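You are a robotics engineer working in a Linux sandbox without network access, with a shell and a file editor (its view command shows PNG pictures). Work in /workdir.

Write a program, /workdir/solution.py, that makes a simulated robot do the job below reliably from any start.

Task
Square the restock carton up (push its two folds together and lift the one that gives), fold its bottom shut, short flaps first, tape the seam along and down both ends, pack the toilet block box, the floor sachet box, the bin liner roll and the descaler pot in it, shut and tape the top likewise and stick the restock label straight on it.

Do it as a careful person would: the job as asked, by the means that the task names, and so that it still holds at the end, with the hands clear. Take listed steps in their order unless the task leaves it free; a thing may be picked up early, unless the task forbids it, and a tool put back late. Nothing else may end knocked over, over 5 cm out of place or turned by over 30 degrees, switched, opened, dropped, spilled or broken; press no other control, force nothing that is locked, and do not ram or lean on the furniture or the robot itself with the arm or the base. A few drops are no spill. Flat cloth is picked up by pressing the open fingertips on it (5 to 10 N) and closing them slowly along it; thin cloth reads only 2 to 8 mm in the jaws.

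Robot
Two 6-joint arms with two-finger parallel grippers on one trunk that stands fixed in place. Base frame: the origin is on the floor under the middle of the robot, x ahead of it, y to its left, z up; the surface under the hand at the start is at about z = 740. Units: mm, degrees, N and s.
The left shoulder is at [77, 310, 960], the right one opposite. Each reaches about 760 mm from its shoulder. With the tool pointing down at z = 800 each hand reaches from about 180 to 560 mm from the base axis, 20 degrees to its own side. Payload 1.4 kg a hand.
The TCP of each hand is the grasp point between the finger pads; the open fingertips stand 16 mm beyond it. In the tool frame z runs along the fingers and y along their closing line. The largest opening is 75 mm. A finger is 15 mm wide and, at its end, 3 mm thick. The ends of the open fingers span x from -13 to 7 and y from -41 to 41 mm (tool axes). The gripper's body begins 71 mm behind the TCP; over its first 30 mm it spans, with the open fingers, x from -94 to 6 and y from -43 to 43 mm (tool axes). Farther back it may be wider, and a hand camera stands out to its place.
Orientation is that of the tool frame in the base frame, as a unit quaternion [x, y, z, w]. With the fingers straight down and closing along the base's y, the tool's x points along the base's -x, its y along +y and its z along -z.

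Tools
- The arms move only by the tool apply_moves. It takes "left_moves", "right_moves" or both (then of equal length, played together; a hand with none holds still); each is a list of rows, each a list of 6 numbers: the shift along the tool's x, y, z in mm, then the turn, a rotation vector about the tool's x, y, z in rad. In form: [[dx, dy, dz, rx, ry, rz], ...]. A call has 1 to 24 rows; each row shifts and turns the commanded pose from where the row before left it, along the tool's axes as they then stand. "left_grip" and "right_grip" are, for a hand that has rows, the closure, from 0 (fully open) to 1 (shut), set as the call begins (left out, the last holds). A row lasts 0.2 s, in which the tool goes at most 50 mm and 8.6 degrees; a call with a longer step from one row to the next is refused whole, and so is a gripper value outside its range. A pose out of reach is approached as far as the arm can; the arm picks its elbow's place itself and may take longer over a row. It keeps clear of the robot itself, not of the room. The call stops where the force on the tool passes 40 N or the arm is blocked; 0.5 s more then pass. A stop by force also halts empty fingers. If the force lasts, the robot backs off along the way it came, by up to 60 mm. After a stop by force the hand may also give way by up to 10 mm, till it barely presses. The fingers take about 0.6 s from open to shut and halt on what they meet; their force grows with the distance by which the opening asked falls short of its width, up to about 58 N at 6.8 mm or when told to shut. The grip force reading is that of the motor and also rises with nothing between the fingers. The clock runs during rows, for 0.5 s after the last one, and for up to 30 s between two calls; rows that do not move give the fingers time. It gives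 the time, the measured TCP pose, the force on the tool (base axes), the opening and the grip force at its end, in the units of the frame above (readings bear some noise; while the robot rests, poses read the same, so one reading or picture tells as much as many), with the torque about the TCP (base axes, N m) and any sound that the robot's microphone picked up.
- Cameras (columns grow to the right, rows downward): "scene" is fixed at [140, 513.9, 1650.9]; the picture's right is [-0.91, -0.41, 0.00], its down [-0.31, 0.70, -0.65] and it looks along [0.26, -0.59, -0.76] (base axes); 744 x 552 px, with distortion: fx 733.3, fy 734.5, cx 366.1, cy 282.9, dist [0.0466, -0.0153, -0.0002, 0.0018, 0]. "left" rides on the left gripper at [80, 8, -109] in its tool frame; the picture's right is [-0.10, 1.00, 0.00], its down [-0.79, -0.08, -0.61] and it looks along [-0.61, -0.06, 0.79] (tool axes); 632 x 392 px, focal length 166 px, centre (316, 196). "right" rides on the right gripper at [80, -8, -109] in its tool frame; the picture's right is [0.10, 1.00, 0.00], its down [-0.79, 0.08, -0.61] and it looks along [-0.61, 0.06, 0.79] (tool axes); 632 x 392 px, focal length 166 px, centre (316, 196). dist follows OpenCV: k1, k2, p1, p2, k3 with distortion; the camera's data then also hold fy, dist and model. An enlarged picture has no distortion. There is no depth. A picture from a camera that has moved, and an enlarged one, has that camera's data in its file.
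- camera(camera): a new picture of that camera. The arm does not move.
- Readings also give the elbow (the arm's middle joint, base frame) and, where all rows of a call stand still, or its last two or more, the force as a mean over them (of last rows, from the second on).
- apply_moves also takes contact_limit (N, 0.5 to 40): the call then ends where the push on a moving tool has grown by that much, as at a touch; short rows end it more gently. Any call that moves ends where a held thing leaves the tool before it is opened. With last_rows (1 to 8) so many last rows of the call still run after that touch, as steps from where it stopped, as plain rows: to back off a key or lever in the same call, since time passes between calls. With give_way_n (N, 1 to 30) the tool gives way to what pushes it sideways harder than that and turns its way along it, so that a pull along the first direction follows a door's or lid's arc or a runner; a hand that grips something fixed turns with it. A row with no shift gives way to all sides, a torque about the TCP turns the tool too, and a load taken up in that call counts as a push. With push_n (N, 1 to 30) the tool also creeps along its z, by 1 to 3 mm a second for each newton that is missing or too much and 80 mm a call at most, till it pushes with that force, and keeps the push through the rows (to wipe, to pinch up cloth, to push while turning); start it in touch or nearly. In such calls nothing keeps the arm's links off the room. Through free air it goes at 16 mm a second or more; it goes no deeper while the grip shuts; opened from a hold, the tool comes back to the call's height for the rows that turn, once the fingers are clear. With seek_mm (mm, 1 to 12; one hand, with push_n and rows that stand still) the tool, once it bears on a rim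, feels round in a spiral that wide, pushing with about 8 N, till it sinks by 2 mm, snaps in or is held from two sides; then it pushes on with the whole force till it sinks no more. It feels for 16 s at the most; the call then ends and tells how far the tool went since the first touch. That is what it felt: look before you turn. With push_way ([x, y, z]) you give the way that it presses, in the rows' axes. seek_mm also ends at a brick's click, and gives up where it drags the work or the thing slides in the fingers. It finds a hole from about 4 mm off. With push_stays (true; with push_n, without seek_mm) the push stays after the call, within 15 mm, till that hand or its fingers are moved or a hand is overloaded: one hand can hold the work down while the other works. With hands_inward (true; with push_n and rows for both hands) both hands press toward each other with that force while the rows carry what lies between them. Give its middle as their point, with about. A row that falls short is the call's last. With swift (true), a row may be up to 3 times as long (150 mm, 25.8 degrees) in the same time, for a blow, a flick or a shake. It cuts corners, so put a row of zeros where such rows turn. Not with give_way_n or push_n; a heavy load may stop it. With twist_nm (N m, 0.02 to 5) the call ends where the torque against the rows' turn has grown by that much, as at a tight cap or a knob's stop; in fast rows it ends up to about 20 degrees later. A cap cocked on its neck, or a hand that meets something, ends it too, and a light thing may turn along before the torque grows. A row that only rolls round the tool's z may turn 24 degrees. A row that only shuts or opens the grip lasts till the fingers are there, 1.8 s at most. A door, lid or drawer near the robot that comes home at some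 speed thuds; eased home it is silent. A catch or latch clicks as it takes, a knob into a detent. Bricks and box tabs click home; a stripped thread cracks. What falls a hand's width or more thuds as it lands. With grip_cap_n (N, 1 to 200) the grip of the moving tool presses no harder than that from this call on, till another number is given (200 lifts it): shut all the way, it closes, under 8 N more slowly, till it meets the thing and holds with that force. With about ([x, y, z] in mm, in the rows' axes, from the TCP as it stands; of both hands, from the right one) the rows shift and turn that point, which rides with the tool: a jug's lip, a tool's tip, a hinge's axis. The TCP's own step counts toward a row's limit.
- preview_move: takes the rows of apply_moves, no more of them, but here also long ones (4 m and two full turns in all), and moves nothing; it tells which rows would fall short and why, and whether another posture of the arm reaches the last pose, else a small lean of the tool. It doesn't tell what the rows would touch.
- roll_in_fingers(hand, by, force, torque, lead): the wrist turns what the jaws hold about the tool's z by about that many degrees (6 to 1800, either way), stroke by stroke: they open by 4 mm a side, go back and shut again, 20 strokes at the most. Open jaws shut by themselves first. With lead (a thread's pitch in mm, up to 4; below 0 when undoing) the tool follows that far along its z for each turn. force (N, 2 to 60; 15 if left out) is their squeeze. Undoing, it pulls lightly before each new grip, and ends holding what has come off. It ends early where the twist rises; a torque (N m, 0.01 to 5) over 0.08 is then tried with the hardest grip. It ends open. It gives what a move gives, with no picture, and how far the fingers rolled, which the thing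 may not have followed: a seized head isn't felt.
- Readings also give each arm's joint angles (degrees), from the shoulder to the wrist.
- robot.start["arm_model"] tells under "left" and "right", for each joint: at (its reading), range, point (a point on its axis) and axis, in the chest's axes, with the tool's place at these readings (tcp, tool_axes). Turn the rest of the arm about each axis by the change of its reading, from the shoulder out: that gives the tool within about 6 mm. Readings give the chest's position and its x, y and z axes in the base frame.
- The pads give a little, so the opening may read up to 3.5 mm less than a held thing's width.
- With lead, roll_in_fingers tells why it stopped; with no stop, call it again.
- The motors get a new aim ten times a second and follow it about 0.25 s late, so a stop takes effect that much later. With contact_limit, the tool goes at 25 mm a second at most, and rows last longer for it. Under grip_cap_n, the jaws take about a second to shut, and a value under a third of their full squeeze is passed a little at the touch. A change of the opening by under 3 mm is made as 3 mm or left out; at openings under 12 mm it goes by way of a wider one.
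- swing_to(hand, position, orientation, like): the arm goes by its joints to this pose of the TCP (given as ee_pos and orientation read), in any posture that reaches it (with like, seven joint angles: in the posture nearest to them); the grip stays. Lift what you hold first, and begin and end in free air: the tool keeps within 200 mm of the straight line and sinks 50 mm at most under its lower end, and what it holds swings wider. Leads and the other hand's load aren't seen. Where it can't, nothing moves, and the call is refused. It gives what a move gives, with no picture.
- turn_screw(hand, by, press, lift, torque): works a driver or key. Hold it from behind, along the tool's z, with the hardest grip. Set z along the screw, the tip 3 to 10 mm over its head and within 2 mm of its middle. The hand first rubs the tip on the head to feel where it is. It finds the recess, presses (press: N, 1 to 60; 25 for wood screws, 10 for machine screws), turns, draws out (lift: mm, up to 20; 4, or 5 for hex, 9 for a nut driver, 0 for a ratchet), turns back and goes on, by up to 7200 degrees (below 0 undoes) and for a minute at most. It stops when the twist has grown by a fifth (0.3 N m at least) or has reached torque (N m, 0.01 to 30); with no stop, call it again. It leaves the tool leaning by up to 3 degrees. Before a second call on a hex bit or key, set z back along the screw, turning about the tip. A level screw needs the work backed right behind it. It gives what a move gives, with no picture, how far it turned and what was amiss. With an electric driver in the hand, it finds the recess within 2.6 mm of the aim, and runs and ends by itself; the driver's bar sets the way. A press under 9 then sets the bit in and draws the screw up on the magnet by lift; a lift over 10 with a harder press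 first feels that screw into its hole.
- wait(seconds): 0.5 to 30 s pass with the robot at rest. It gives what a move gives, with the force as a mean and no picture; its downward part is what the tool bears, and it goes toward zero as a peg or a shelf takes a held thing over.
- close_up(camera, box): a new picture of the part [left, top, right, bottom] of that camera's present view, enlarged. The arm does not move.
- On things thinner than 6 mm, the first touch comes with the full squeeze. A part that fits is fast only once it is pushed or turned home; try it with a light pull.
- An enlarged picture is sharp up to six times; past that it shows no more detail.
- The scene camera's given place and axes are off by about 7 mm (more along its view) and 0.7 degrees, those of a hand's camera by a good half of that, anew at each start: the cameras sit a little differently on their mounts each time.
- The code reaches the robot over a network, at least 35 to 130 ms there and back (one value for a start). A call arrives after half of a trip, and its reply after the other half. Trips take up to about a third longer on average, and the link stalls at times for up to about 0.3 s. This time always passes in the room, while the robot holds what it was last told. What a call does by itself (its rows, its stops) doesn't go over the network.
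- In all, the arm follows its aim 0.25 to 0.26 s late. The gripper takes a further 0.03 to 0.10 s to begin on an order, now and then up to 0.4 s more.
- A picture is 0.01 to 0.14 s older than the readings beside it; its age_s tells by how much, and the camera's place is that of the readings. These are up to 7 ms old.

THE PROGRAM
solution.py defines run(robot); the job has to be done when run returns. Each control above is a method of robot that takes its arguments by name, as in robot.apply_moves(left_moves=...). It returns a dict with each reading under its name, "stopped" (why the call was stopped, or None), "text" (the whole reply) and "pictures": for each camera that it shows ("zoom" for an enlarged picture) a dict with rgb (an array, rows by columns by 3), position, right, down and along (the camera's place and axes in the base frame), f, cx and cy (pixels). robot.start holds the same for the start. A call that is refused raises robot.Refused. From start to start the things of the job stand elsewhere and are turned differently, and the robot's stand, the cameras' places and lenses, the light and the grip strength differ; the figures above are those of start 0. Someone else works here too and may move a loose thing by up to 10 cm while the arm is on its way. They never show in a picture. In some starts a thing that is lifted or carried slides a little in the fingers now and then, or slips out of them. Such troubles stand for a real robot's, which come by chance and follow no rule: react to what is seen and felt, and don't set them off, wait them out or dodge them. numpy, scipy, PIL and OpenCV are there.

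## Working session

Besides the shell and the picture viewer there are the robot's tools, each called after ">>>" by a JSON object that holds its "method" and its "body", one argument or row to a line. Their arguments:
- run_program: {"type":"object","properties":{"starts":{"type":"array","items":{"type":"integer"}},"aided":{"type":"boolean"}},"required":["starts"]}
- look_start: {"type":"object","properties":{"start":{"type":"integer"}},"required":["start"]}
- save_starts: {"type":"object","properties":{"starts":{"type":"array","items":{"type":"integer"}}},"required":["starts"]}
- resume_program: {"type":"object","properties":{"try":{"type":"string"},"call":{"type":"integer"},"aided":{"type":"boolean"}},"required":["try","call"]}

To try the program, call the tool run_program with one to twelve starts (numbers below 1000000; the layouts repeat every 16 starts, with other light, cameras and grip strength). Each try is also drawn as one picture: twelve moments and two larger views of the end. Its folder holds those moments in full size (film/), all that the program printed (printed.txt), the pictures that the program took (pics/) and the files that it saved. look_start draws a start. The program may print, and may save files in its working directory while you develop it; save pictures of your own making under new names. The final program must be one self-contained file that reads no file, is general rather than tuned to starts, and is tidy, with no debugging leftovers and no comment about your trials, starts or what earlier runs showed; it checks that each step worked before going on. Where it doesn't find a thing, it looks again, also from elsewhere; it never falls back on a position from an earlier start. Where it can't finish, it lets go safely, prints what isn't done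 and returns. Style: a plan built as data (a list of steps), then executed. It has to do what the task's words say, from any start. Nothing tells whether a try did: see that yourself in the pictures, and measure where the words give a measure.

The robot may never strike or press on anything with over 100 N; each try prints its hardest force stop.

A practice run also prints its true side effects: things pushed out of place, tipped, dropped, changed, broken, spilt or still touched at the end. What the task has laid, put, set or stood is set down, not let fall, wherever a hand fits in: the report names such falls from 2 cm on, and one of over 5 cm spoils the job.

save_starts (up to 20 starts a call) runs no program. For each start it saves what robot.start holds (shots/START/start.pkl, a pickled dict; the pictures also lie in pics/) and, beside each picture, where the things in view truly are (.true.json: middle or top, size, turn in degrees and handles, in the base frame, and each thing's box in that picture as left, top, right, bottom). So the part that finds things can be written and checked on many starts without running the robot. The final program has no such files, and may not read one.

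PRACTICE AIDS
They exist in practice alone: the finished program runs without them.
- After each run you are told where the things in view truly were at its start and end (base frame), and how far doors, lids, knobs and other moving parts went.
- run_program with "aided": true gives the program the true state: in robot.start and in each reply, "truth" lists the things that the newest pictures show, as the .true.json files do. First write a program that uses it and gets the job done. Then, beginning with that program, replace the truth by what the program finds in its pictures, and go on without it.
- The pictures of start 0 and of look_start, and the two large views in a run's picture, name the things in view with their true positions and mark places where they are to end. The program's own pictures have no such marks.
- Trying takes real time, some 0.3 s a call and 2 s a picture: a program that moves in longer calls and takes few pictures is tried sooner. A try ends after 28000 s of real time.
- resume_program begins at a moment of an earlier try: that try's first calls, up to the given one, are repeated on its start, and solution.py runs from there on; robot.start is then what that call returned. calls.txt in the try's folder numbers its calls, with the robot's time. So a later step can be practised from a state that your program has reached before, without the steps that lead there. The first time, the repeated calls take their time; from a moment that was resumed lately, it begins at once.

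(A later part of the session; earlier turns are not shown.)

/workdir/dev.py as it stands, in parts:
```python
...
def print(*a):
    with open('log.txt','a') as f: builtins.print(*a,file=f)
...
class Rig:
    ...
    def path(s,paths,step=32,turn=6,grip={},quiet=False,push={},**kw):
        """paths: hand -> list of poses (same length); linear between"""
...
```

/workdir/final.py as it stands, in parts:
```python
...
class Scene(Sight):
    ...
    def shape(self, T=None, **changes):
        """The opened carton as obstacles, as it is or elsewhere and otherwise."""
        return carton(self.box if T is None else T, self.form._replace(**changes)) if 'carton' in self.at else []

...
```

View /workdir/runs/078_start102/film.png

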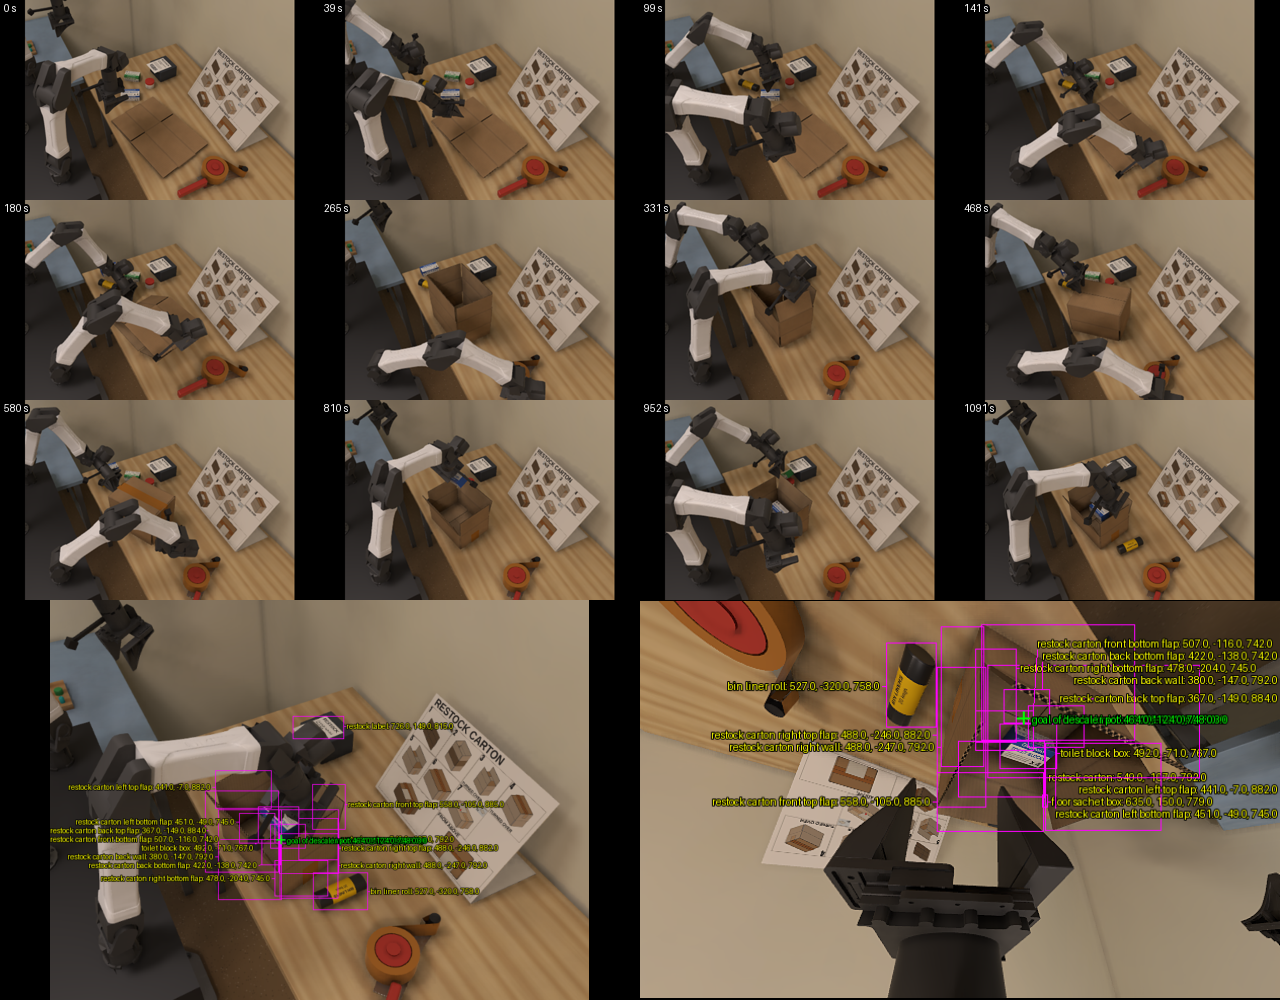

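View /workdir/runs/078_start105/film.png

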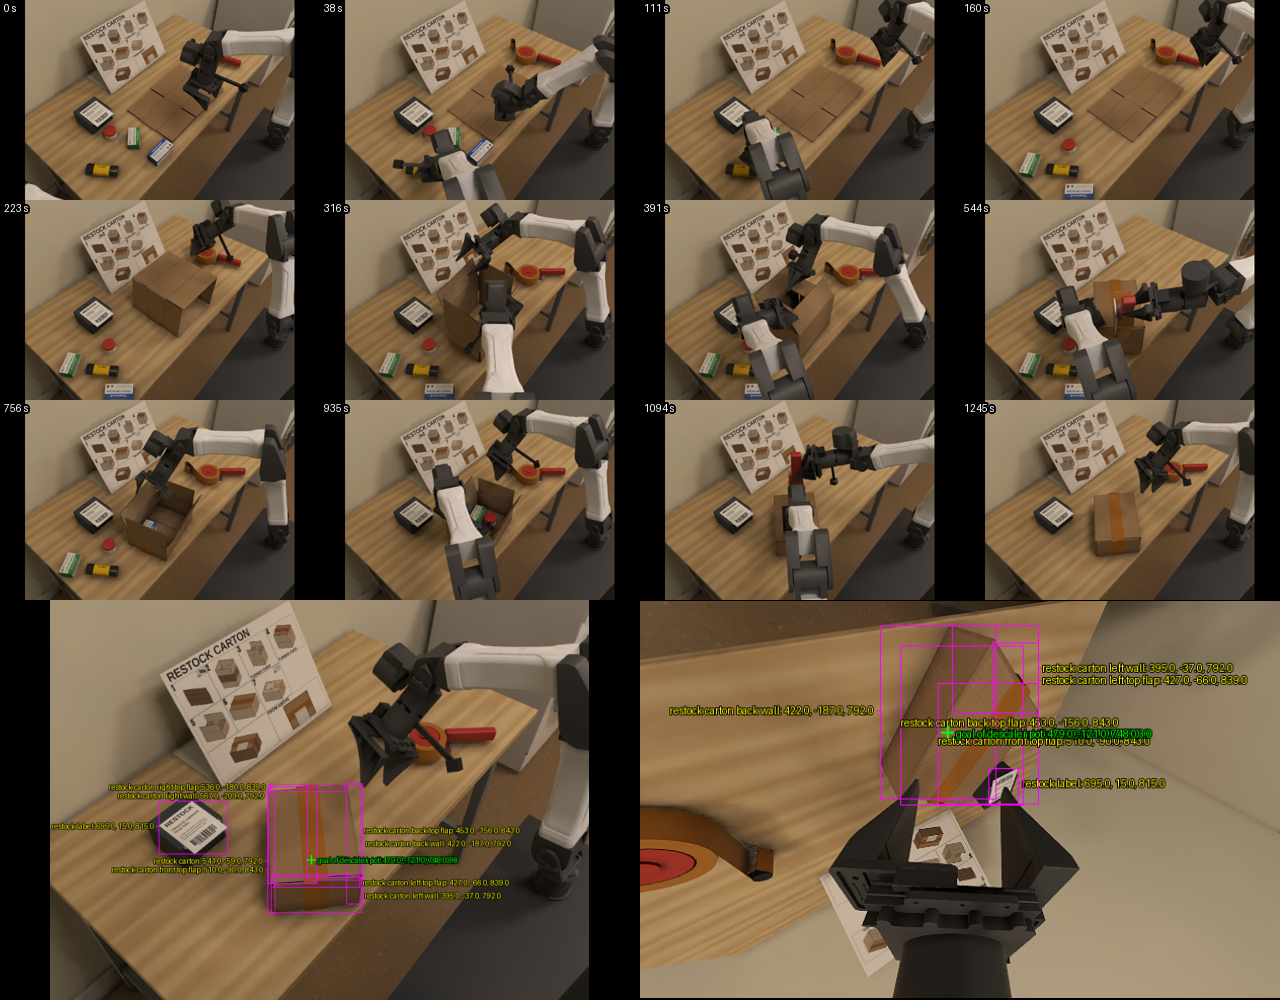

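```bash
cd /workdir && cat scene.py
```

```text
from carton import *


class Scene(Sight):
    """The robot with what it knows of the things on the table."""

    def __init__(self, robot):
        super().__init__(robot)
        self.at, self.packed, self.homes, self.lost = {}, {}, {}, set()
        self.station = self.held = self.label = self.flat = None
        self.form, self.maybe, self.attempt, self.slips = Form(), [], 0, 0     # maybe: other poses and forms that the carton may be in

    @property
    def box(self):
        return self.at['carton']

    @box.setter
    def box(self, T):
        self.at['carton'] = T

    @property
    def gun_home(self):
        return self.homes.get('tape gun', self.at.get('tape gun'))

    def reform(self, **changes):
        self.form = self.form._replace(**changes)

    def room(self, *but):
        """The table and all things on it but the opened carton and those named, as obstacles."""
        return [FLOOR] + [block(T @ pose(NONE, spin([1, 0, 0], slant)), size, centre) for name, T in self.at.items()
                          if name not in but for size, centre, slant in SOLIDS.get(name, ())]

    @contextmanager
    def without(self, *names):
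        """Plan as if these things were not on the table."""
        aside = {name: self.at.pop(name) for name in names if name in self.at}
        try:
            yield
        finally:
            self.at.update(aside)

    def shape(self, T=None, **changes):
        """The opened carton as obstacles, as it is or elsewhere and otherwise."""
        return carton(self.box if T is None else T, self.form._replace(**changes)) if 'carton' in self.at else []

    def expect(self, *uppers):
        """Bear in mind that the carton's upper flaps may stand in any of these ways."""
        self.maybe = [(self.box, self.form._replace(upper=upper)) for upper in uppers]

    def locate(self, name, views, reach, swing):
        """Fit a thing to the views, near where it is thought to be; False if they do not bear it out.
        The best fit of a narrow search has to be the better, as the thing may be elsewhere."""
        others = self.room(name)[1:]
        if name == 'carton':
            fits = [(*carton_model(T, variant).fit(views, T, reach, swing, others), form._replace(corner=variant.corner))
                    for T, form in [(self.box, self.form), *self.maybe] for variant in variants(form, reach)]
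        else:
            fits = [(*MODELS[name].fit(views, self.at[name], reach, swing * (name != 'descaler pot'), others + self.shape()), self.form)]
        T, (colours, edges), _, form = max(fits, key=lambda fit: fit[2] - max(82 - fit[3].corner, 0) / 300)
        self.sighted(name, views, T, np.r_[colours, edges])
        sure = 0.45 if name in GOODS else 0.3 if name != 'carton' else 0.21 if T[2, 2] > 0.5 else 0.26
        good = colours > (0.55 if name in GOODS else 0.35) and edges > (sure if np.max(reach) < 100 else 0.15 + sure / 8)
        if good:
            self.at[name], self.form, self.maybe = T, form, self.maybe * (name != 'carton')
        return good

    def outline(self, name):
        return place(self.at[name], (carton_model(self.box, self.form) if name == 'carton' else MODELS[name]).edges[::3])

    def peer(self, points, far, margin, screens, rays, arms=None):
        """Bring a camera to see some points along a line that is not among the rays, and add that line to them."""
        plans = {arm: self.lookout(arm, points, far, self.room() + self.shape(), screens, rays) for arm in arms or self.arms}
        arm = max(plans, key=lambda arm: plans[arm][2])
        if plans[arm][2] > -5:
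            rays.append(plans[arm][1])
            self.reach(arm, plans[arm][0])
        return self.glance(points, margin)

    def look(self, name, reach=30, swing=12, arms=None):
        """Bring a camera to a thing and find it; if need be from other sides and farther afield. Returns the views."""
        rays, views = [], []
        for wider in ((120, 30), (130, 45), (170, 90), (0, 0)):
            points = self.outline(name)
            far = 150 + 0.55 * np.ptp(points, axis=0).max() + 0.5 * reach
            views = views[-2:] + self.peer(points, far, reach, [] if name == 'carton' else self.shape(), rays, arms)
            if views and self.locate(name, views, reach, swing):
                return views
            reach, swing = np.maximum((reach, swing), wider)
        raise Failed(f'the {name} is not to be found')

    def confirm(self, name, arms=None):
        """Glance at a thing from where the hands are; if that leaves a doubt, go and look, and come back.
        Returns the small motion by which the thing is off its former place."""
        before, points, aims = self.at[name], self.outline(name), {arm: arm.aim for arm in self.arms}
        views, form = self.glance(points, arms=arms), self.form

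        def moved():
            return np.linalg.norm(place(self.at[name] @ np.linalg.inv(before), points) - points, axis=1).mean()

        there = views and self.locate(name, views, 14, 6)
        if name == 'carton':        # seen from so near, it shows too few edges to place it anew
            self.note('moved', moved())
            there, self.box, self.form = there and moved() < 16, before, form
        if not there:
            self.look(name, *((50, 15) if name == 'carton' else (110, 30, arms)))
            if moved() > 18:
                raise Failed(f'the {name} was not where it had been')
            for arm, aim in aims.items():
                if not np.allclose(arm.aim, aim):
                    self.reach(arm, aim)
        return self.at[name] @ np.linalg.inv(before)

    @staticmethod
    def shows(views, points, colour):
        """The share of this colour among the points, as far as the views have them in sight."""
        hits = known = 0
        for view in views:
            where = view.pixels(points)[None]
            sighted = cv2.remap(view.open, where, None, cv2.INTER_NEAREST) > 0
            hits += (sighted & (cv2.remap(view.colours, where, None, cv2.INTER_NEAREST) == list(COLOURS).index(colour))).sum()
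            known += sighted.sum()
        return hits / max(known, len(points) / 4)

    def take_stock(self):
        """Calibrate the arms and find all things."""
        self.at = {}
        views = self.survey()
        for name, (middle, turn, reach, swing) in SEARCH.items():
            self.at[name] = pose(np.array(middle), spin(UP, turn))
            if not self.locate(name, views[::2] if name in GOODS else views, reach, swing):
                self.look(name, max(reach), swing)

    def best(self, arm, tracks, obstacles, hand, what, liking=0):
        """The track with the most room, of candidates (N, K, 4, 4) with a list of obstacles for each moment."""
        scores = arm.rate(tracks, [[*TRUNK, *self.room(), *more] for more in obstacles], hand)
        k = np.argmax(np.where(scores > 0, scores + liking, scores - 9))
        self.note(what, arm.name, 'score', scores[k], 'room', arm.joints(tracks[k])[1].min().round(), 'z', tracks[k, 0, :3, 2].round(1))
        if scores[k] <= 0:
            raise Failed(f'the {arm.name} hand cannot reach to {what}')
        return tracks[k]

    def stroke(self, arm, points, obstacles, hand, what, liking=0):
        track, score = arm.stroke(points, [[*TRUNK, *self.room(), *more] for more in obstacles], hand, liking)
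        self.note(what, arm.name, 'score', score, 'z', track[0, :3, 2].round(1), track[-1, :3, 2].round(1))
        if score <= 0:
            raise Failed(f'the {arm.name} hand cannot reach to {what}')
        return track

    def reach(self, arm, goal, width=None):
        """Go to a pose through free air, slowly where it begins or ends close to something."""
        leaving, coming = (self.way_out(arm, T, 22, width, 4) for T in (arm.aim, goal))
        if len(leaving) > 1:
            self.go(arm, leaving[1:], push=NONE, mm=18)
        self.travel(arm, coming[-1], self.room() + self.shape(), width)
        if len(coming) > 1:
            self.go(arm, coming[-2::-1], mm=15)
        if arm.miss > 25:
            raise Failed(f'the {arm.name} hand has met something on its way')

    def gather(self, goals, widths):
        """Bring both hands to their poses, the left one first."""
        if clearance(*self.right.spheres(self.right.q, self.right.hand()), [self.left.body(goals[0])]) < 60:
            self.park(self.right)
        for arm, goal, width in zip(self.arms, goals, widths):
            self.reach(arm, goal, width)

    def way_out(self, arm, start, want, width=None, most=14):
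        """Poses that lead a hand from this one back and up, until it is that far from everything or gets no farther."""
        ways = unit([way for way in np.transpose(grid([-1, 0, 1], [-1, 0, 1], [0, 1, 3])) if way.any()])
        turns = np.r_[[np.eye(3)], spin(np.r_[np.eye(3), -np.eye(3)], np.full(6, 4))]
        obstacles, hand = [*TRUNK, *self.room(), *self.shape(), self.other(arm).body()], np.r_[arm.hand(), arm.hand(width)]
        track, gap = [start], arm.gap(arm.joints(start)[0], hand, obstacles)
        while gap < want and len(track) <= most:
            poses = pose(track[-1][:3, 3] + 18 * ways[:, None], turns @ track[-1][:3, :3]).reshape(-1, 4, 4)
            q, room = arm.joints(poses)
            gaps = arm.gap(q, hand, obstacles)
            liking = 7 * ways @ (UP - track[-1][:3, 2])
            k = np.argmax(gaps + 3 * (room - 8).clip(None, 0) + (liking[:, None] + 2 * np.eye(len(turns))[0]).ravel())
            if 5 < gaps[k] < gap + 1 or room[k] < 0:
                break
            track, gap = track + [poses[k]], gaps[k]
        return track

    def park(self, arm):
        if arm.side * arm.tip[1] < 380 or arm.tip[2] < 950:
            self.reach(arm, pose([300, 450 * arm.side, 1000], leaning(20 * arm.side, 15, 0)))

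    def clear(self):
        """Park both hands; the one first that is not held in by the other."""
        try:
            self.park(self.left)
        except Failed:
            self.park(self.right)
            self.park(self.left)
        self.park(self.right)

    def settle(self, arm, point):
        """Make up for the joints' friction, till the tool's working point is at this place."""
        for _ in range(2):
            miss = point - arm.working
            if np.abs(miss).max() > 0.8:
                self.go(arm, shifted(arm.aim, miss.clip(-6, 6)))

    def pinch(self, arm):
        self.go(arm, arm.aim, width=0)
        if not 1 < arm.width < 7:
            raise Failed('the flap is not in the jaws')

    def astray(self, goal, slack=48):
        return np.linalg.norm(step(goal, self.box) * [1, 1, 1, 200, 200, 200]) > slack

    def restore(self, turn):
        """If the open carton has strayed from its station, draw it back by one of its long flaps."""
        goal = self.facing(self.station, self.box[2, 3], turn)
        if not self.astray(goal, 65):
            return
        boxes = np.array([between(self.box, goal, t) for t in (0, 0, 1 / 3, 2 / 3, 1, 1)])
        k, along, skew, flip = grid([2, 3], [-80, -40, 0, 40, 80], np.arange(-60, 61, 15), [1, -1])
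        flaps = np.array([flap_frame(k, angle) for k, angle in enumerate(self.form.upper)])
        tracks = boxes @ (flaps[k] @ pose(np.c_[0 * k, along, 0 * k + 60], spin([1, 0, 0], skew) @ axes(-UP, np.outer(flip, [0, 1, 0]))))[:, None]
        tracks[:, [0, -1]] = tracks[:, [0, -1]] @ pose(-60 * UP)
        room = [[*TRUNK, *self.room(), *self.shape(T)[:7], *self.shape(T)[8:10]] for T in boxes]
        scores = {arm: arm.rate(tracks, room, arm.hand(60)).clip(None, 1) for arm in self.arms}
        liking = -np.abs(along) / 300 - np.abs(skew) / 300
        arm = max(self.arms, key=lambda arm: (scores[arm] + liking).max())
        track = self.best(arm, tracks, room, arm.hand(60), 'draw the carton back', liking)
        self.park(self.other(arm))
        self.reach(arm, track[0], 60)
        self.go(arm, track[1], mm=11)
        self.pinch(arm)
        self.maybe = [(goal, self.form)]
        self.go(arm, track[2:5], mm=9, deg=3)
        self.box, self.maybe = goal, []
        self.watch('drawn')
        self.go(arm, arm.aim, width=50)
        self.go(arm, track[5], mm=14)
        self.look('carton', 40, 15)

    def inside(self, points):
        """How far points lie inside the table's edges."""
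        return (TABLE_TOP - np.abs(place(np.linalg.inv(self.at['table']), points)[..., :2])).min(-1)

    def facing(self, spot, height, turn):
        """The upright carton at a spot, its seam turned this far from the line to the right shoulder."""
        return pose([*spot[:2], height], spin(UP, heading(spot[:2] - np.array([60, -300])) + turn))


class Carrying(Scene):
    """Picking things up and setting them down."""

    @staticmethod
    def grips(name):
        """Poses of the tool, in a thing's frame, in which the jaws take it by its sides, and how handy they are."""
        if name == 'tape gun':
            lean, flip = grid(np.arange(15, 51, 7), [1, -1])
            return np.array([gun_grip(-200, *pair) for pair in zip(lean, flip)]), -lean / 300
        length, width, height = GOODS[name].size
        offsets, turns = (np.linspace(-1, 1, 5), [0, 180]) if length > width else ([0], np.arange(0, 360, 20))
        cants = [-20, 0, 20] if name == 'bin liner roll' else [0]
        along, lean, cant, turn = grid(np.multiply(offsets, 0.35 * (length - width)), np.arange(-48, 49, 8), cants, turns)
        points = np.c_[along, 0 * along, height / 2 - 12 + np.abs(cant) / 10]
        R = spin(UP, turn) @ spin([1, 0, 0], cant) @ leaning(0, lean, 0)
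        return pose(points, R), -np.abs(along) / 80 - np.abs(lean) / 300 - np.abs(cant) / 100

    def on_table(self, arm, name, spots, grips, more=()):
        """Scores of coming down on a thing at these spots in these grips."""
        down = (spots[:, None] @ grips).reshape(-1, 4, 4)
        return arm.rate(np.stack([shifted(down, 60 * UP), down], 1), [[*TRUNK, *self.room(name), *(more or self.shape())]] * 2,
                        arm.hand(LOADS[name].width + 22)).reshape(len(spots), -1)

    def free_spots(self, name, xs, ys, turns, keep_out):
        """Poses in which a thing could lie on the table, clear of all else."""
        x, y, turn = grid(xs, ys, turns)
        spots = pose(np.c_[x, y, 0 * x + self.at[name][2, 3]], spin(UP, turn))[np.hypot(x - 60, np.abs(y) - 300) < 660]
        balls = LOADS[name].balls
        body = place(spots, balls[:, :3])
        clear = clearance(body, balls[:, 3], self.room(name)[1:] + self.shape()) > 28
        return spots[clear & (clearance(body, balls[:, 3], keep_out) > 5) & ((self.inside(body) - balls[:, 3]).min(1) > 10)]

    def transfer(self, name, spots, worth, arms):
        """The best way to bring a thing to one of these spots: its score, the arm, the grip and the spot."""
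        grips, liking = self.grips(name)
        order = np.argsort(-worth)[:80]
        ways = [(-1, None, None, None)]
< truncated lines 286-296 >
...what a hand holds, and how."""
        load, inside = LOADS[name], np.linalg.inv(grip)
        arm.held, arm.weight = np.c_[place(inside, load.balls[:, :3]), load.balls[:, 3]], (load.weight, place(inside, load.middle))
        self.held = name, arm, grip, origin

    def grasp(self, name, arm, grip):
        load = LOADS[name]
        self.reach(arm, shifted(self.at[name] @ grip, 65 * UP), min(load.width + 34, 75))
        self.confirm(name, [arm])
        down = self.at[name] @ grip
        self.homes.setdefault(name, self.at[name])
        self.go(arm, [shifted(down, 45 * UP), down], width=min(load.width + 24, 75), mm=12)
        if arm.tip[2] > place(down, TIP)[2] + 14:
            raise Failed(f'the jaws do not get down round the {name}')
        self.go(arm, down, width=0, grip_cap_n=load.squeeze)
        self.watch('gripped', 400, self.at[name][:3, 3])
        if abs(arm.width - load.width + 2) > 6:
            self.go(arm, down, width=min(load.width + 24, 75), grip_cap_n=200)
            raise Failed(f'the {name} is not in the jaws')
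        self.hold(name, arm, grip, self.at.pop(name))

    def fetch(self, name, arm, grip):
        self.grasp(name, arm, grip)
        self.go(arm, shifted(arm.aim, 60 * UP), mm=15)

    def lower(self, way, opening=24, dodges=()):
        """Lower the held thing along tool poses, let it go and draw back the same way.
        If it lands too high, try again with the last poses shifted by each dodge; with
        no dodges, ease the grip, so that a thing which has tilted in the jaws can right itself."""
        name, arm, grip, _ = self.held
        self.go(arm, way[:-1], mm=23)
        for dodge in (*dodges, None):
            self.go(arm, way[-1], mm=9)
            self.watch('lowered', 400, way[-1][:3, 3])
            if not dodges and arm.now[2, 3] > way[-1][2, 3] + 12:
                self.go(arm, [way[-1]] * 6, width=0, grip_cap_n=7)
                self.watch('eased', 400, way[-1][:3, 3])
            if arm.now[2, 3] < way[-1][2, 3] + (16 if dodges else 26):
                break
            if dodge is None:
                self.go(arm, way[-1], width=0, grip_cap_n=LOADS[name].squeeze)
                self.go(arm, way[-2::-1], mm=23)
                raise Failed(f'something is in the way of the {name}')
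            self.go(arm, way[:-5:-1], mm=15)
            way = np.r_[way[:-4], shifted(way[-4:], dodge)]
            self.go(arm, way[-4:-1], mm=12)
        arm.held, arm.weight, arm.point = NOTHING, (0.0, NONE), TIP
        self.go(arm, way[-1])
        self.go(arm, way[-1], width=min(LOADS[name].width + opening, 75), grip_cap_n=200)
        self.at[name], self.held = way[-1] @ np.linalg.inv(grip), None
        self.go(arm, way[-2::-1], mm=23)

    def set_down(self, spot=None):
        """Set the held thing on the table, if no spot is given where it was taken from."""
        name, arm, grip, origin = self.held
        way = shifted((origin if spot is None else spot) @ grip, np.outer([65, 25, 0], UP))
        self.reach(arm, way[0])
        self.lower(way, 38 if name == 'tape gun' else 24)

    def carry(self, name, score, arm, grip, spot):
        self.note('carry', name, 'score', score, *(() if arm is None else (arm.name, spot[:2, 3].round(), round(heading(spot[:3, 0])))))
        if score <= 0:
            raise Failed(f'there is no place to put the {name}')
        self.park(self.other(arm))
        self.fetch(name, arm, grip)
        self.set_down(spot)

    def in_carton(self, arm, name, grips, box):
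        """For each grip, the best tool pose in which a good comes to rest at its place in the carton, and its score."""
        (_, width, height), _, (x, y), turns = GOODS[name]
        turn, cant, inward = grid(turns, [12, 18, 24, 30] if y < 0 else [-4, 0, 4, 8], [0, 7])
        foot = np.c_[x - np.sign(x) * inward, y + 0 * cant, INSIDE + np.abs(sin(cant)) * width / 2]
        spots = box @ pose(foot, spin([1, 0, 0], cant * np.sign(y)) @ spin(UP, turn), -UP * height / 2)
        down = spots[:, None] @ grips
        obstacles = [*TRUNK, *self.room(name, 'flat carton'), *carton(box, NARROWEST)]
        scores = arm.rate(down.reshape(-1, 1, 4, 4), [obstacles], arm.hand(width + 6)).reshape(len(spots), -1)
        best = (scores.clip(None, 1.3) - cant[:, None] / 100 - inward[:, None] / 25).argmax(0), np.arange(len(grips))
        return down[best], scores[best]

    def way_in(self, arm, name, grip, down):
        """Tool poses that lead a good down between the flaps, as far from them as can be, and their score."""
        load = LOADS[name]
        hand = np.r_[arm.hand(load.width + 6), np.c_[place(np.linalg.inv(grip), load.balls[:, :3]), load.balls[:, 3] - 4]]
        blocks, wide = carton(self.box, NARROWEST), carton(self.box, WIDEST)
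        obstacles = [[*TRUNK, *self.room(name)[1:], *blocks[::3], *blocks[1::3], *wide[7::3]]]
        nudges = np.transpose(grid([-9, 0, 9], [-6, 0, 6], [21], [-0.09, 0, 0.09], [-0.09, 0, 0.09], [0]))
        R, effort = self.box[:3, :3], np.count_nonzero(nudges, axis=1) / 60
        shifts, turns = nudges[:, :3] @ R.T, R @ motion(nudges)[:, :3, :3] @ R.T
        ways = [(0, [down], 9)]
        for k in range(11):
            picks = np.flatnonzero(~nudges[:, 0].astype(bool) | (k > 1))
            poses = np.concatenate([pose(way[0][:3, 3] + shifts[picks], turns[picks] @ way[0][:3, :3]) for _, way, _ in ways])
            scores = arm.rate(poses[:, None], obstacles, hand).reshape(len(ways), -1)
            costs = [[way[0]] for way in ways] + 4 * np.exp(-2 * scores.clip(None, 1.6)) + effort[picks]
            order = np.argsort(costs, axis=None)
            order = order[np.sort(np.unique(poses[order].reshape(-1, 16).round(1), axis=0, return_index=True)[1])[:12]]
            ways = [(costs.flat[i], [poses[i], *ways[i // len(picks)][1]], min(ways[i // len(picks)][2], scores.flat[i])) for i in order]
        return np.array(ways[0][1]), ways[0][2]

    def staging(self, name, box, keep_out, interim=-1.0):
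        """The best way to bring a good to a free spot from where one hand can put it in the carton.
        A spot from where it can merely be taken again is worth `interim`."""
        grips, (length, width, _) = self.grips(name)[0], GOODS[name].size
        spots = self.free_spots(name, np.arange(-55, 640, 45), np.arange(-815, 420, 45), np.arange(0, 180 if length > width else 1, 20), keep_out)
        worth, standing = np.full(len(spots), -1.0), carton(box, WIDEST)
        for arm in self.arms if len(spots) else ():
            scores = self.in_carton(arm, name, grips, box)[1].clip(interim)
            ks = np.argsort(-scores - RANDOM.uniform(0, 0.01, len(scores)))[:18]
            worth = np.maximum(worth, np.minimum(self.on_table(arm, name, spots, grips[ks], standing), scores[ks]).max(1))
        return self.transfer(name, spots, worth - np.linalg.norm(spots[:, :3, 3] - self.at[name][:3, 3], axis=1) / 9000, self.arms)

    def intrusion(self, name, keep_out):
        balls = LOADS[name].balls
        return -clearance(place(self.at[name], balls[:, :3]), balls[:, 3], keep_out)

    def make_way(self, name):
        """Move the other good that is most in the way of taking this one or of handing it over. False if none can be."""
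        others = [other for other in GOODS if other in self.at and other != name]
        with self.without(*others):
            spot = self.staging(name, self.box, [])[3]
        keep_out = [(np.array([T[:3, 3] for T in (spot, self.at[name]) if T is not None]), np.array([105.0]))]
        for other in sorted(others, key=lambda other: -self.intrusion(other, keep_out)):
            way = self.staging(other, self.box, keep_out, 0.45) if self.intrusion(other, keep_out) > 0 else (0,)
            if way[0] > 0.1:
                self.carry(other, *way)
                return True
        return False

    def packing(self, name):
        """The best way to bring a good straight into the carton: its score, the arm, the grip and the track."""
        grips, liking = self.grips(name)
        options, ways = [], [(0, None, None, None)]
        for arm in self.arms:
            downs, scores = self.in_carton(arm, name, grips, self.box)
            picks = self.on_table(arm, name, self.at[name][None], grips)[0]
            scores = np.where(picks > 0.1, np.minimum(scores, picks + 0.2), -1)
            options += [(scores[k] + liking[k], scores[k], arm, grips[k], downs[k]) for k in np.argsort(-scores - liking)[:4]]
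        for _, score, arm, grip, down in sorted(options, key=lambda option: -option[0])[:4]:
            if score > 0:
                track, free = self.way_in(arm, name, grip, down)
                ways.append((min(score, free + 0.3) + free / 10, arm, grip, track))
        return max(ways, key=lambda way: way[0])

    def pack(self, name):
        """Put a good in the carton. If no hand can do that well, first bring it to a spot where the other
        hand takes over, or clear its neighbours away."""
        if self.within(name):
            return self.tick_off(name)
        self.restore(PACKING)
        for tries_left in range(5, -1, -1):
            score, arm, grip, track = self.packing(name)
            if score > 0.45 or not tries_left:
                break
            detour = self.staging(name, self.box, [])
            if detour[0] > max(score + 0.1, 0.3) or not self.make_way(name):
                if detour[0] < score + 0.05:
                    break
                self.carry(name, *detour)
        self.note('pack', name, 'score', score, arm and arm.name)
        if score <= 0:
            raise Failed(f'no hand can bring the {name} into the carton')
        self.park(self.other(arm))
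        self.fetch(name, arm, grip)
        self.reach(arm, track[0])
        along, across = self.box[:3, :2].T * np.sign(GOODS[name].slot)[:, None]
        far = GOODS[name].slot[1] < 0
        self.lower(self.confirm('carton', [arm]) @ track, 20 if far else 7, [6 * along - 8 * across] if far else [11 * across, 8 * along + 8 * across])
        self.watch('packed')
        self.tick_off(name)

    def within(self, name):
        return (np.abs(place(np.linalg.inv(self.box), self.at[name][:3, 3])[:2]) < (LONG / 2, WIDE / 2)).all()

    def tick_off(self, name):
        """See that a good lies in the carton. If it does not show there, seek it on the table."""
        x, y = grid(np.arange(-48, 49, 6), np.arange(-30, 31, 6))
        points = place(self.box, np.c_[GOODS[name].slot + np.c_[x, y], 0 * x + INSIDE + 38])
        rays = []
        for _ in range(3):
            views = self.peer(points, 310, 120, self.shape(), rays)
            share = self.shows(views, points, GOODS[name].colour)
            self.note('in carton', name, share)
            if share > 0.02:
                break
        else:
            self.at[name] = pose([*self.at[name][:2, 3], TABLE + GOODS[name].size[2] / 2])
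            with suppress(Failed):
                self.look(name, 220, 180)
            if not self.within(name):
                raise Failed(f'the {name} has not come into the carton')
        self.packed[name] = self.at.pop(name)
        if not (views and self.locate('carton', views, 20, 8)):
            self.look('carton')

    def gun_readying(self):
        """The best way to lay the tape gun so that the right hand can take it in the grip that it needs for taping."""
        name, right = 'tape gun', self.right
        spots = self.free_spots(name, np.arange(300, 720, 30), np.arange(-720, -300, 30), np.arange(-20, 90, 10), self.keep_out(45))
        worth = self.on_table(right, name, spots, TAPING_GRIP[None])[:, 0].clip(None, 1.5) if len(spots) else np.zeros(0)
        worth -= np.linalg.norm(place(spots, GUN_MIDDLE) - place(self.gun_home, GUN_MIDDLE), axis=1) / 600
        return self.transfer(name, spots, worth, [right])

    def ready_gun(self):
        ease = self.on_table(self.right, 'tape gun', self.at['tape gun'][None], TAPING_GRIP[None]).max()
        if ease < 0.6:
            way = self.gun_readying()
            if way[0] > ease or ease < -0.5:
                self.carry('tape gun', *way)

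    def return_gun(self):
        name = 'tape gun'
        if np.linalg.norm(place(self.at[name], GUN[:, :3]) - place(self.gun_home, GUN[:, :3]), axis=1).max() > 25:
            self.carry(name, *self.transfer(name, self.gun_home[None], np.ones(1), [self.right]))

    def keep_out(self, more=0):
        """The room that the carton needs about its station."""
        return [(np.array([[*self.station, TABLE + 20]]), np.array([195.0 + more]))]

    def let_go(self):
        """Stop pushing, let go of the carton, put back what is held, and draw both hands clear."""
        self.take(self.robot.wait(seconds=1.5))
        if self.held and self.held[1].width < LOADS[self.held[0]].width - 12:
            name, arm, grip, origin = self.held
            T = arm.now @ np.linalg.inv(grip)
            self.at[name], self.held = pose([*T[:2, 3], origin[2, 3]], spin(UP, heading(T[:3, 0]))), None
            arm.held, arm.weight = NOTHING, (0.0, NONE)
            self.lost.add(name)
        for arm in self.arms:
            keeps = self.held and arm is self.held[1] or self.label and arm is self.label[0]
            self.go(arm, arm.now, push=NONE, mm=12, **{} if keeps else dict(width=min(arm.width + 20, 75), grip_cap_n=200))
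            arm.point = TIP
        if self.form.upper[2] > 50 and not self.form.taped:        # the long flaps spring back
            self.reform(upper=tuple(np.minimum(self.form.upper, (88, 88, 50 if self.form.upper[2] > 60 else 26, 50))))
        for arm in self.arms:
            self.go(arm, self.way_out(arm, arm.aim, 55), mm=18)
            self.realign(arm)
        if self.held:
            self.park(self.other(self.held[1]))
            self.set_down()
        self.clear()

    def find_carton(self):
        """Look for the carton; until its flaps hold it square, it may have fallen flat again."""
        try:
            for name in {'carton', 'flat carton'} & set(self.at):
                self.look(name, 50, 20)
        except Failed:
            if 'carton' not in self.at or self.form.corner == 90:
                raise
            box, self.at['flat carton'] = self.at.pop('carton'), self.flat
            try:
                self.look('flat carton', 200, 60)
            except Failed:
                self.box, self.flat = box, self.at.pop('flat carton')
                raise
            self.form = Form()

    def recover(self):
        """After a failure: let go, and look where things are now."""
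        for _ in range(3):
            try:
                self.let_go()
                for name in sorted(self.lost):
                    self.look(name, 130, 180)
                    self.lost.remove(name)
                self.find_carton()
                return
            except Exception as trouble:
                print(f'While letting go: {trouble}.')
                self.trouble(trouble)
```

```bash
cd /workdir && sed -n 283,298p scene.py; grep -n "^GOODS" -A 8 *.py | grep -v "_v[0-9]\|final\|solution" | head -20; grep -n "^LOADS" -A 8 carton.py sight.py core.py; awk '$2>828 && $2<1010' runs/078_start102/calls.txt | tr '\n' ';'; ls runs/078_start102/pics | tail -90 | grep png | tr '\n' ' '; ls runs/078_start102 runs/078_start102/film; cat pic.py
```

```text
        order = np.argsort(-worth)[:80]
        ways = [(-1, None, None, None)]
        for arm in arms if len(spots) else ():
            picks = self.on_table(arm, name, self.at[name][None], grips)[0]
            ks = np.argsort(-picks.clip(None, 1) - liking)[:24]
            both = np.minimum(self.on_table(arm, name, spots[order], grips[ks]), picks[ks]).clip(None, 1)
            least = np.minimum(both, worth[order, None])
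            i, k = np.unravel_index(np.argmax(least + (both + worth[order, None]) / 4 + liking[ks]), both.shape)
            ways.append((least[i, k], arm, grips[ks[k]], spots[order[i]]))
        return max(ways, key=lambda way: way[0])

    def hold(self, name, arm, grip, origin):
        """Take note of what a hand holds, and how."""
        load, inside = LOADS[name], np.linalg.inv(grip)
        arm.held, arm.weight = np.c_[place(inside, load.balls[:, :3]), load.balls[:, 3]], (load.weight, place(inside, load.middle))
        self.held = name, arm, grip, origin
carton.py:108:GOODS = {'toilet block box': Good((100, 52, 40), 'blue', (53, -47), (0, 180)),
carton.py-109-         'floor sachet box': Good((85, 48, 36), 'green', (-57, -47), (-10, 0, 10, 170, 180, 190)),
carton.py-110-         'bin liner roll': Good((120, 44, 36), 'yellow', (43, 21), (0, 180)),
carton.py-111-         'descaler pot': Good((52, 52, 41), 'red', (-62, 22), tuple(range(0, 360, 20)))}
carton.py-112-
carton.py-113-
carton.py-114-class Load(NamedTuple):
carton.py-115-    balls: np.ndarray   # spheres that fill it
carton.py-116-    width: float        # between the jaws
--
--
--
--
--
--
--
--
carton.py:127:LOADS = {'tape gun': Load(GUN, 22, 200, 4.2, GUN_MIDDLE),
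carton.py-128-         **{name: Load(balls(*good.size), good.size[1], 25, 1.0, NONE) for name, good in GOODS.items()}}
carton.py-129-
carton.py-130-
carton.py-131-def packet(good):
carton.py-132-    """A printed box with a coloured stripe along one side of its top."""
carton.py-133-    (x, y, z), colour = np.array(good.size) / 2, good.colour
carton.py-134-    sides = np.array([[(a, b, z), (a, b, -z)] for a in (-x, x) for b in (-y, y)])
carton.py-135-    return Model([rectangle(-x, x, -y, y, z), rectangle(-x, x, y - 15, y, z), rectangle(-x, x, -y, y, -z), *sides],
365 830.7 s apply_moves;366 832.2 s apply_moves;367 832.2 s close_up;368 832.4 s close_up;369 842.0 s apply_moves;370 846.2 s apply_moves;371 846.3 s close_up;372 848.6 s apply_moves;373 850.6 s apply_moves;374 852.0 s apply_moves;375 854.9 s apply_moves;376 857.0 s wait;377 858.3 s apply_moves;378 859.1 s apply_moves;379 859.9 s apply_moves;380 860.7 s swing_to;381 861.5 s apply_moves;382 862.3 s swing_to;383 866.9 s apply_moves;384 871.1 s apply_moves;385 871.2 s close_up;386 871.3 s close_up;387 874.4 s apply_moves;388 874.5 s close_up;389 874.6 s close_up;390 878.9 s apply_moves;391 879.0 s close_up;392 879.0 s close_up;393 882.6 s apply_moves;394 882.7 s close_up;395 882.8 s close_up;396 886.6 s wait;397 887.9 s apply_moves;398 888.7 s apply_moves;399 889.7 s apply_moves;400 890.5 s swing_to;401 891.3 s apply_moves;402 892.1 s swing_to;403 896.8 s apply_moves;404 901.0 s apply_moves;405 901.1 s close_up;406 901.2 s close_up;407 904.3 s apply_moves;408 904.4 s close_up;409 904.5 s close_up;410 909.1 s apply_moves;411 909.1 s close_up;412 909.3 s close_up;413 912.8 s apply_moves;414 912.9 s close_up;415 913.0 s close_up;416 916.7 s wait;417 918.0 s apply_moves;418 918.8 s apply_moves;419 919.8 s apply_moves;420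 920.6 s swing_to;421 921.4 s apply_moves;422 922.2 s swing_to;423 927.1 s apply_moves;424 931.3 s apply_moves;425 931.4 s close_up;426 931.5 s close_up;427 934.4 s apply_moves;428 934.5 s close_up;429 934.6 s close_up;430 939.2 s apply_moves;431 939.3 s close_up;432 939.4 s close_up;433 942.9 s apply_moves;434 943.0 s close_up;435 943.1 s close_up;436 952.4 s apply_moves;437 953.4 s apply_moves;438 954.4 s apply_moves;439 954.5 s close_up;440 956.1 s apply_moves;441 957.5 s apply_moves;442 957.6 s close_up;443 957.8 s close_up;444 960.0 s apply_moves;445 960.1 s close_up;446 960.2 s close_up;447 964.2 s apply_moves;448 964.3 s close_up;449 964.4 s close_up;450 971.0 s apply_moves;451 971.0 s close_up;452 971.1 s close_up;453 974.8 s wait;454 975.6 s apply_moves;455 976.4 s apply_moves;456 977.4 s apply_moves;457 978.2 s swing_to;458 979.0 s apply_moves;459 979.8 s swing_to;460 985.3 s apply_moves;461 989.4 s apply_moves;462 989.5 s close_up;463 989.6 s close_up;464 992.4 s apply_moves;465 992.5 s close_up;466 992.6 s close_up;467 996.4 s apply_moves;468 996.5 s close_up;469 996.6 s close_up;470 999.6 s apply_moves;471 999.7 s close_up;472 999.8 s close_up;473 1004.0 s apply_moves;474 1004.1 s close_up;433_zoom.png 435_zoom.png 436_zoom.png 438_zoom.png 439_zoom.png 441_zoom.png 442_zoom.png 453_zoom.png 454_zoom.png 456_zoom.png 457_zoom.png 459_zoom.png 460_zoom.png 462_zoom.png 463_zoom.png 473_zoom.png 474_zoom.png 476_zoom.png 477_zoom.png 479_zoom.png 480_zoom.png 482_zoom.png 483_zoom.png 488_zoom.png 491_zoom.png 492_zoom.png 494_zoom.png 495_zoom.png 497_zoom.png 498_zoom.png 500_zoom.png 501_zoom.png 511_zoom.png 512_zoom.png 514_zoom.png 515_zoom.png 517_zoom.png 518_zoom.png 520_zoom.png 521_zoom.png 524_zoom.png 527_zoom.png 548_zoom.png 558_zoom.png 568_zoom.png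 runs/078_start102:
calls.txt
film
film.png
pics
printed.txt
solution.py

runs/078_start102/film:
00_0s.png
01_39s.png
02_99s.png
03_141s.png
04_180s.png
05_265s.png
06_331s.png
07_468s.png
08_580s.png
09_810s.png
10_952s.png
11_1091s.png
"""pic.py START first last [cols scale]: montage of the watch pictures of the newest run"""
import sys,glob,os
from vis import *
d=sorted(glob.glob(f'/workdir/runs/*_start{sys.argv[1]}'))[-1]
a=sys.argv[2:]; fs=[f for f in sorted(glob.glob(d+'/w/*.png')) if int(a[0])<=int(os.path.basename(f)[:4])<=int(a[1])]
ims=[]
for f in fs:
    i=np.array(Image.open(f).convert('RGB')); cv2.putText(i,os.path.basename(f)[:-4].lstrip('0'),(5,35),0,1.2,(0,255,255),2); ims.append(i)
mont(ims,int(a[2]) if len(a)>2 else 4,'v/a.png',float(a[3]) if len(a)>3 else .5)
```

```bash
cd /workdir && cat > up.py <<'E'
"""up.py RUNDIR first last [cols size]: montage of the program's own pictures"""
import sys,glob,os,cv2,numpy as np
d,a,b=sys.argv[1],int(sys.argv[2]),int(sys.argv[3]); cols=int(sys.argv[4]) if len(sys.argv)>4 else 4; S=int(sys.argv[5]) if len(sys.argv)>5 else 330
fs=[f for f in sorted(glob.glob(f'runs/{d}/pics/*.png')) if a<=int(os.path.basename(f).split('_')[0])<=b]
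ims=[]
for f in fs:
    i=cv2.imread(f); s=S/max(i.shape[:2]); i=cv2.resize(i,None,fx=s,fy=s,interpolation=cv2.INTER_AREA); c=np.zeros((S,S,3),np.uint8); c[:i.shape[0],:i.shape[1]]=i[:S,:S]
    cv2.putText(c,os.path.basename(f)[:4],(4,18),0,.6,(0,255,255),2); ims.append(c)
while len(ims)%cols: ims.append(ims[0]*0)
cv2.imwrite('v/a.png',np.vstack([np.hstack(ims[k:k+cols]) for k in range(0,len(ims),cols)]))
print(len(fs))
E
ls runs/078_start102/pics | grep png | sed -n '50,80p' | tr '\n' ' '; python3 up.py 078_start102 385 442 4 340
```

```text
243_zoom.png 247_zoom.png 259_zoom.png 273_zoom.png 284_zoom.png 300_zoom.png 301_zoom.png 320_zoom.png 321_zoom.png 325_zoom.png 336_zoom.png 345_zoom.png 346_zoom.png 349_zoom.png 350_zoom.png 361_zoom.png 362_zoom.png 366_zoom.png 368_zoom.png 369_zoom.png 384_zoom.png 397_zoom.png 403_zoom.png 405_zoom.png 413_zoom.png 414_zoom.png 417_zoom.png 432_zoom.png 433_zoom.png 435_zoom.png 436_zoom.png 14
```

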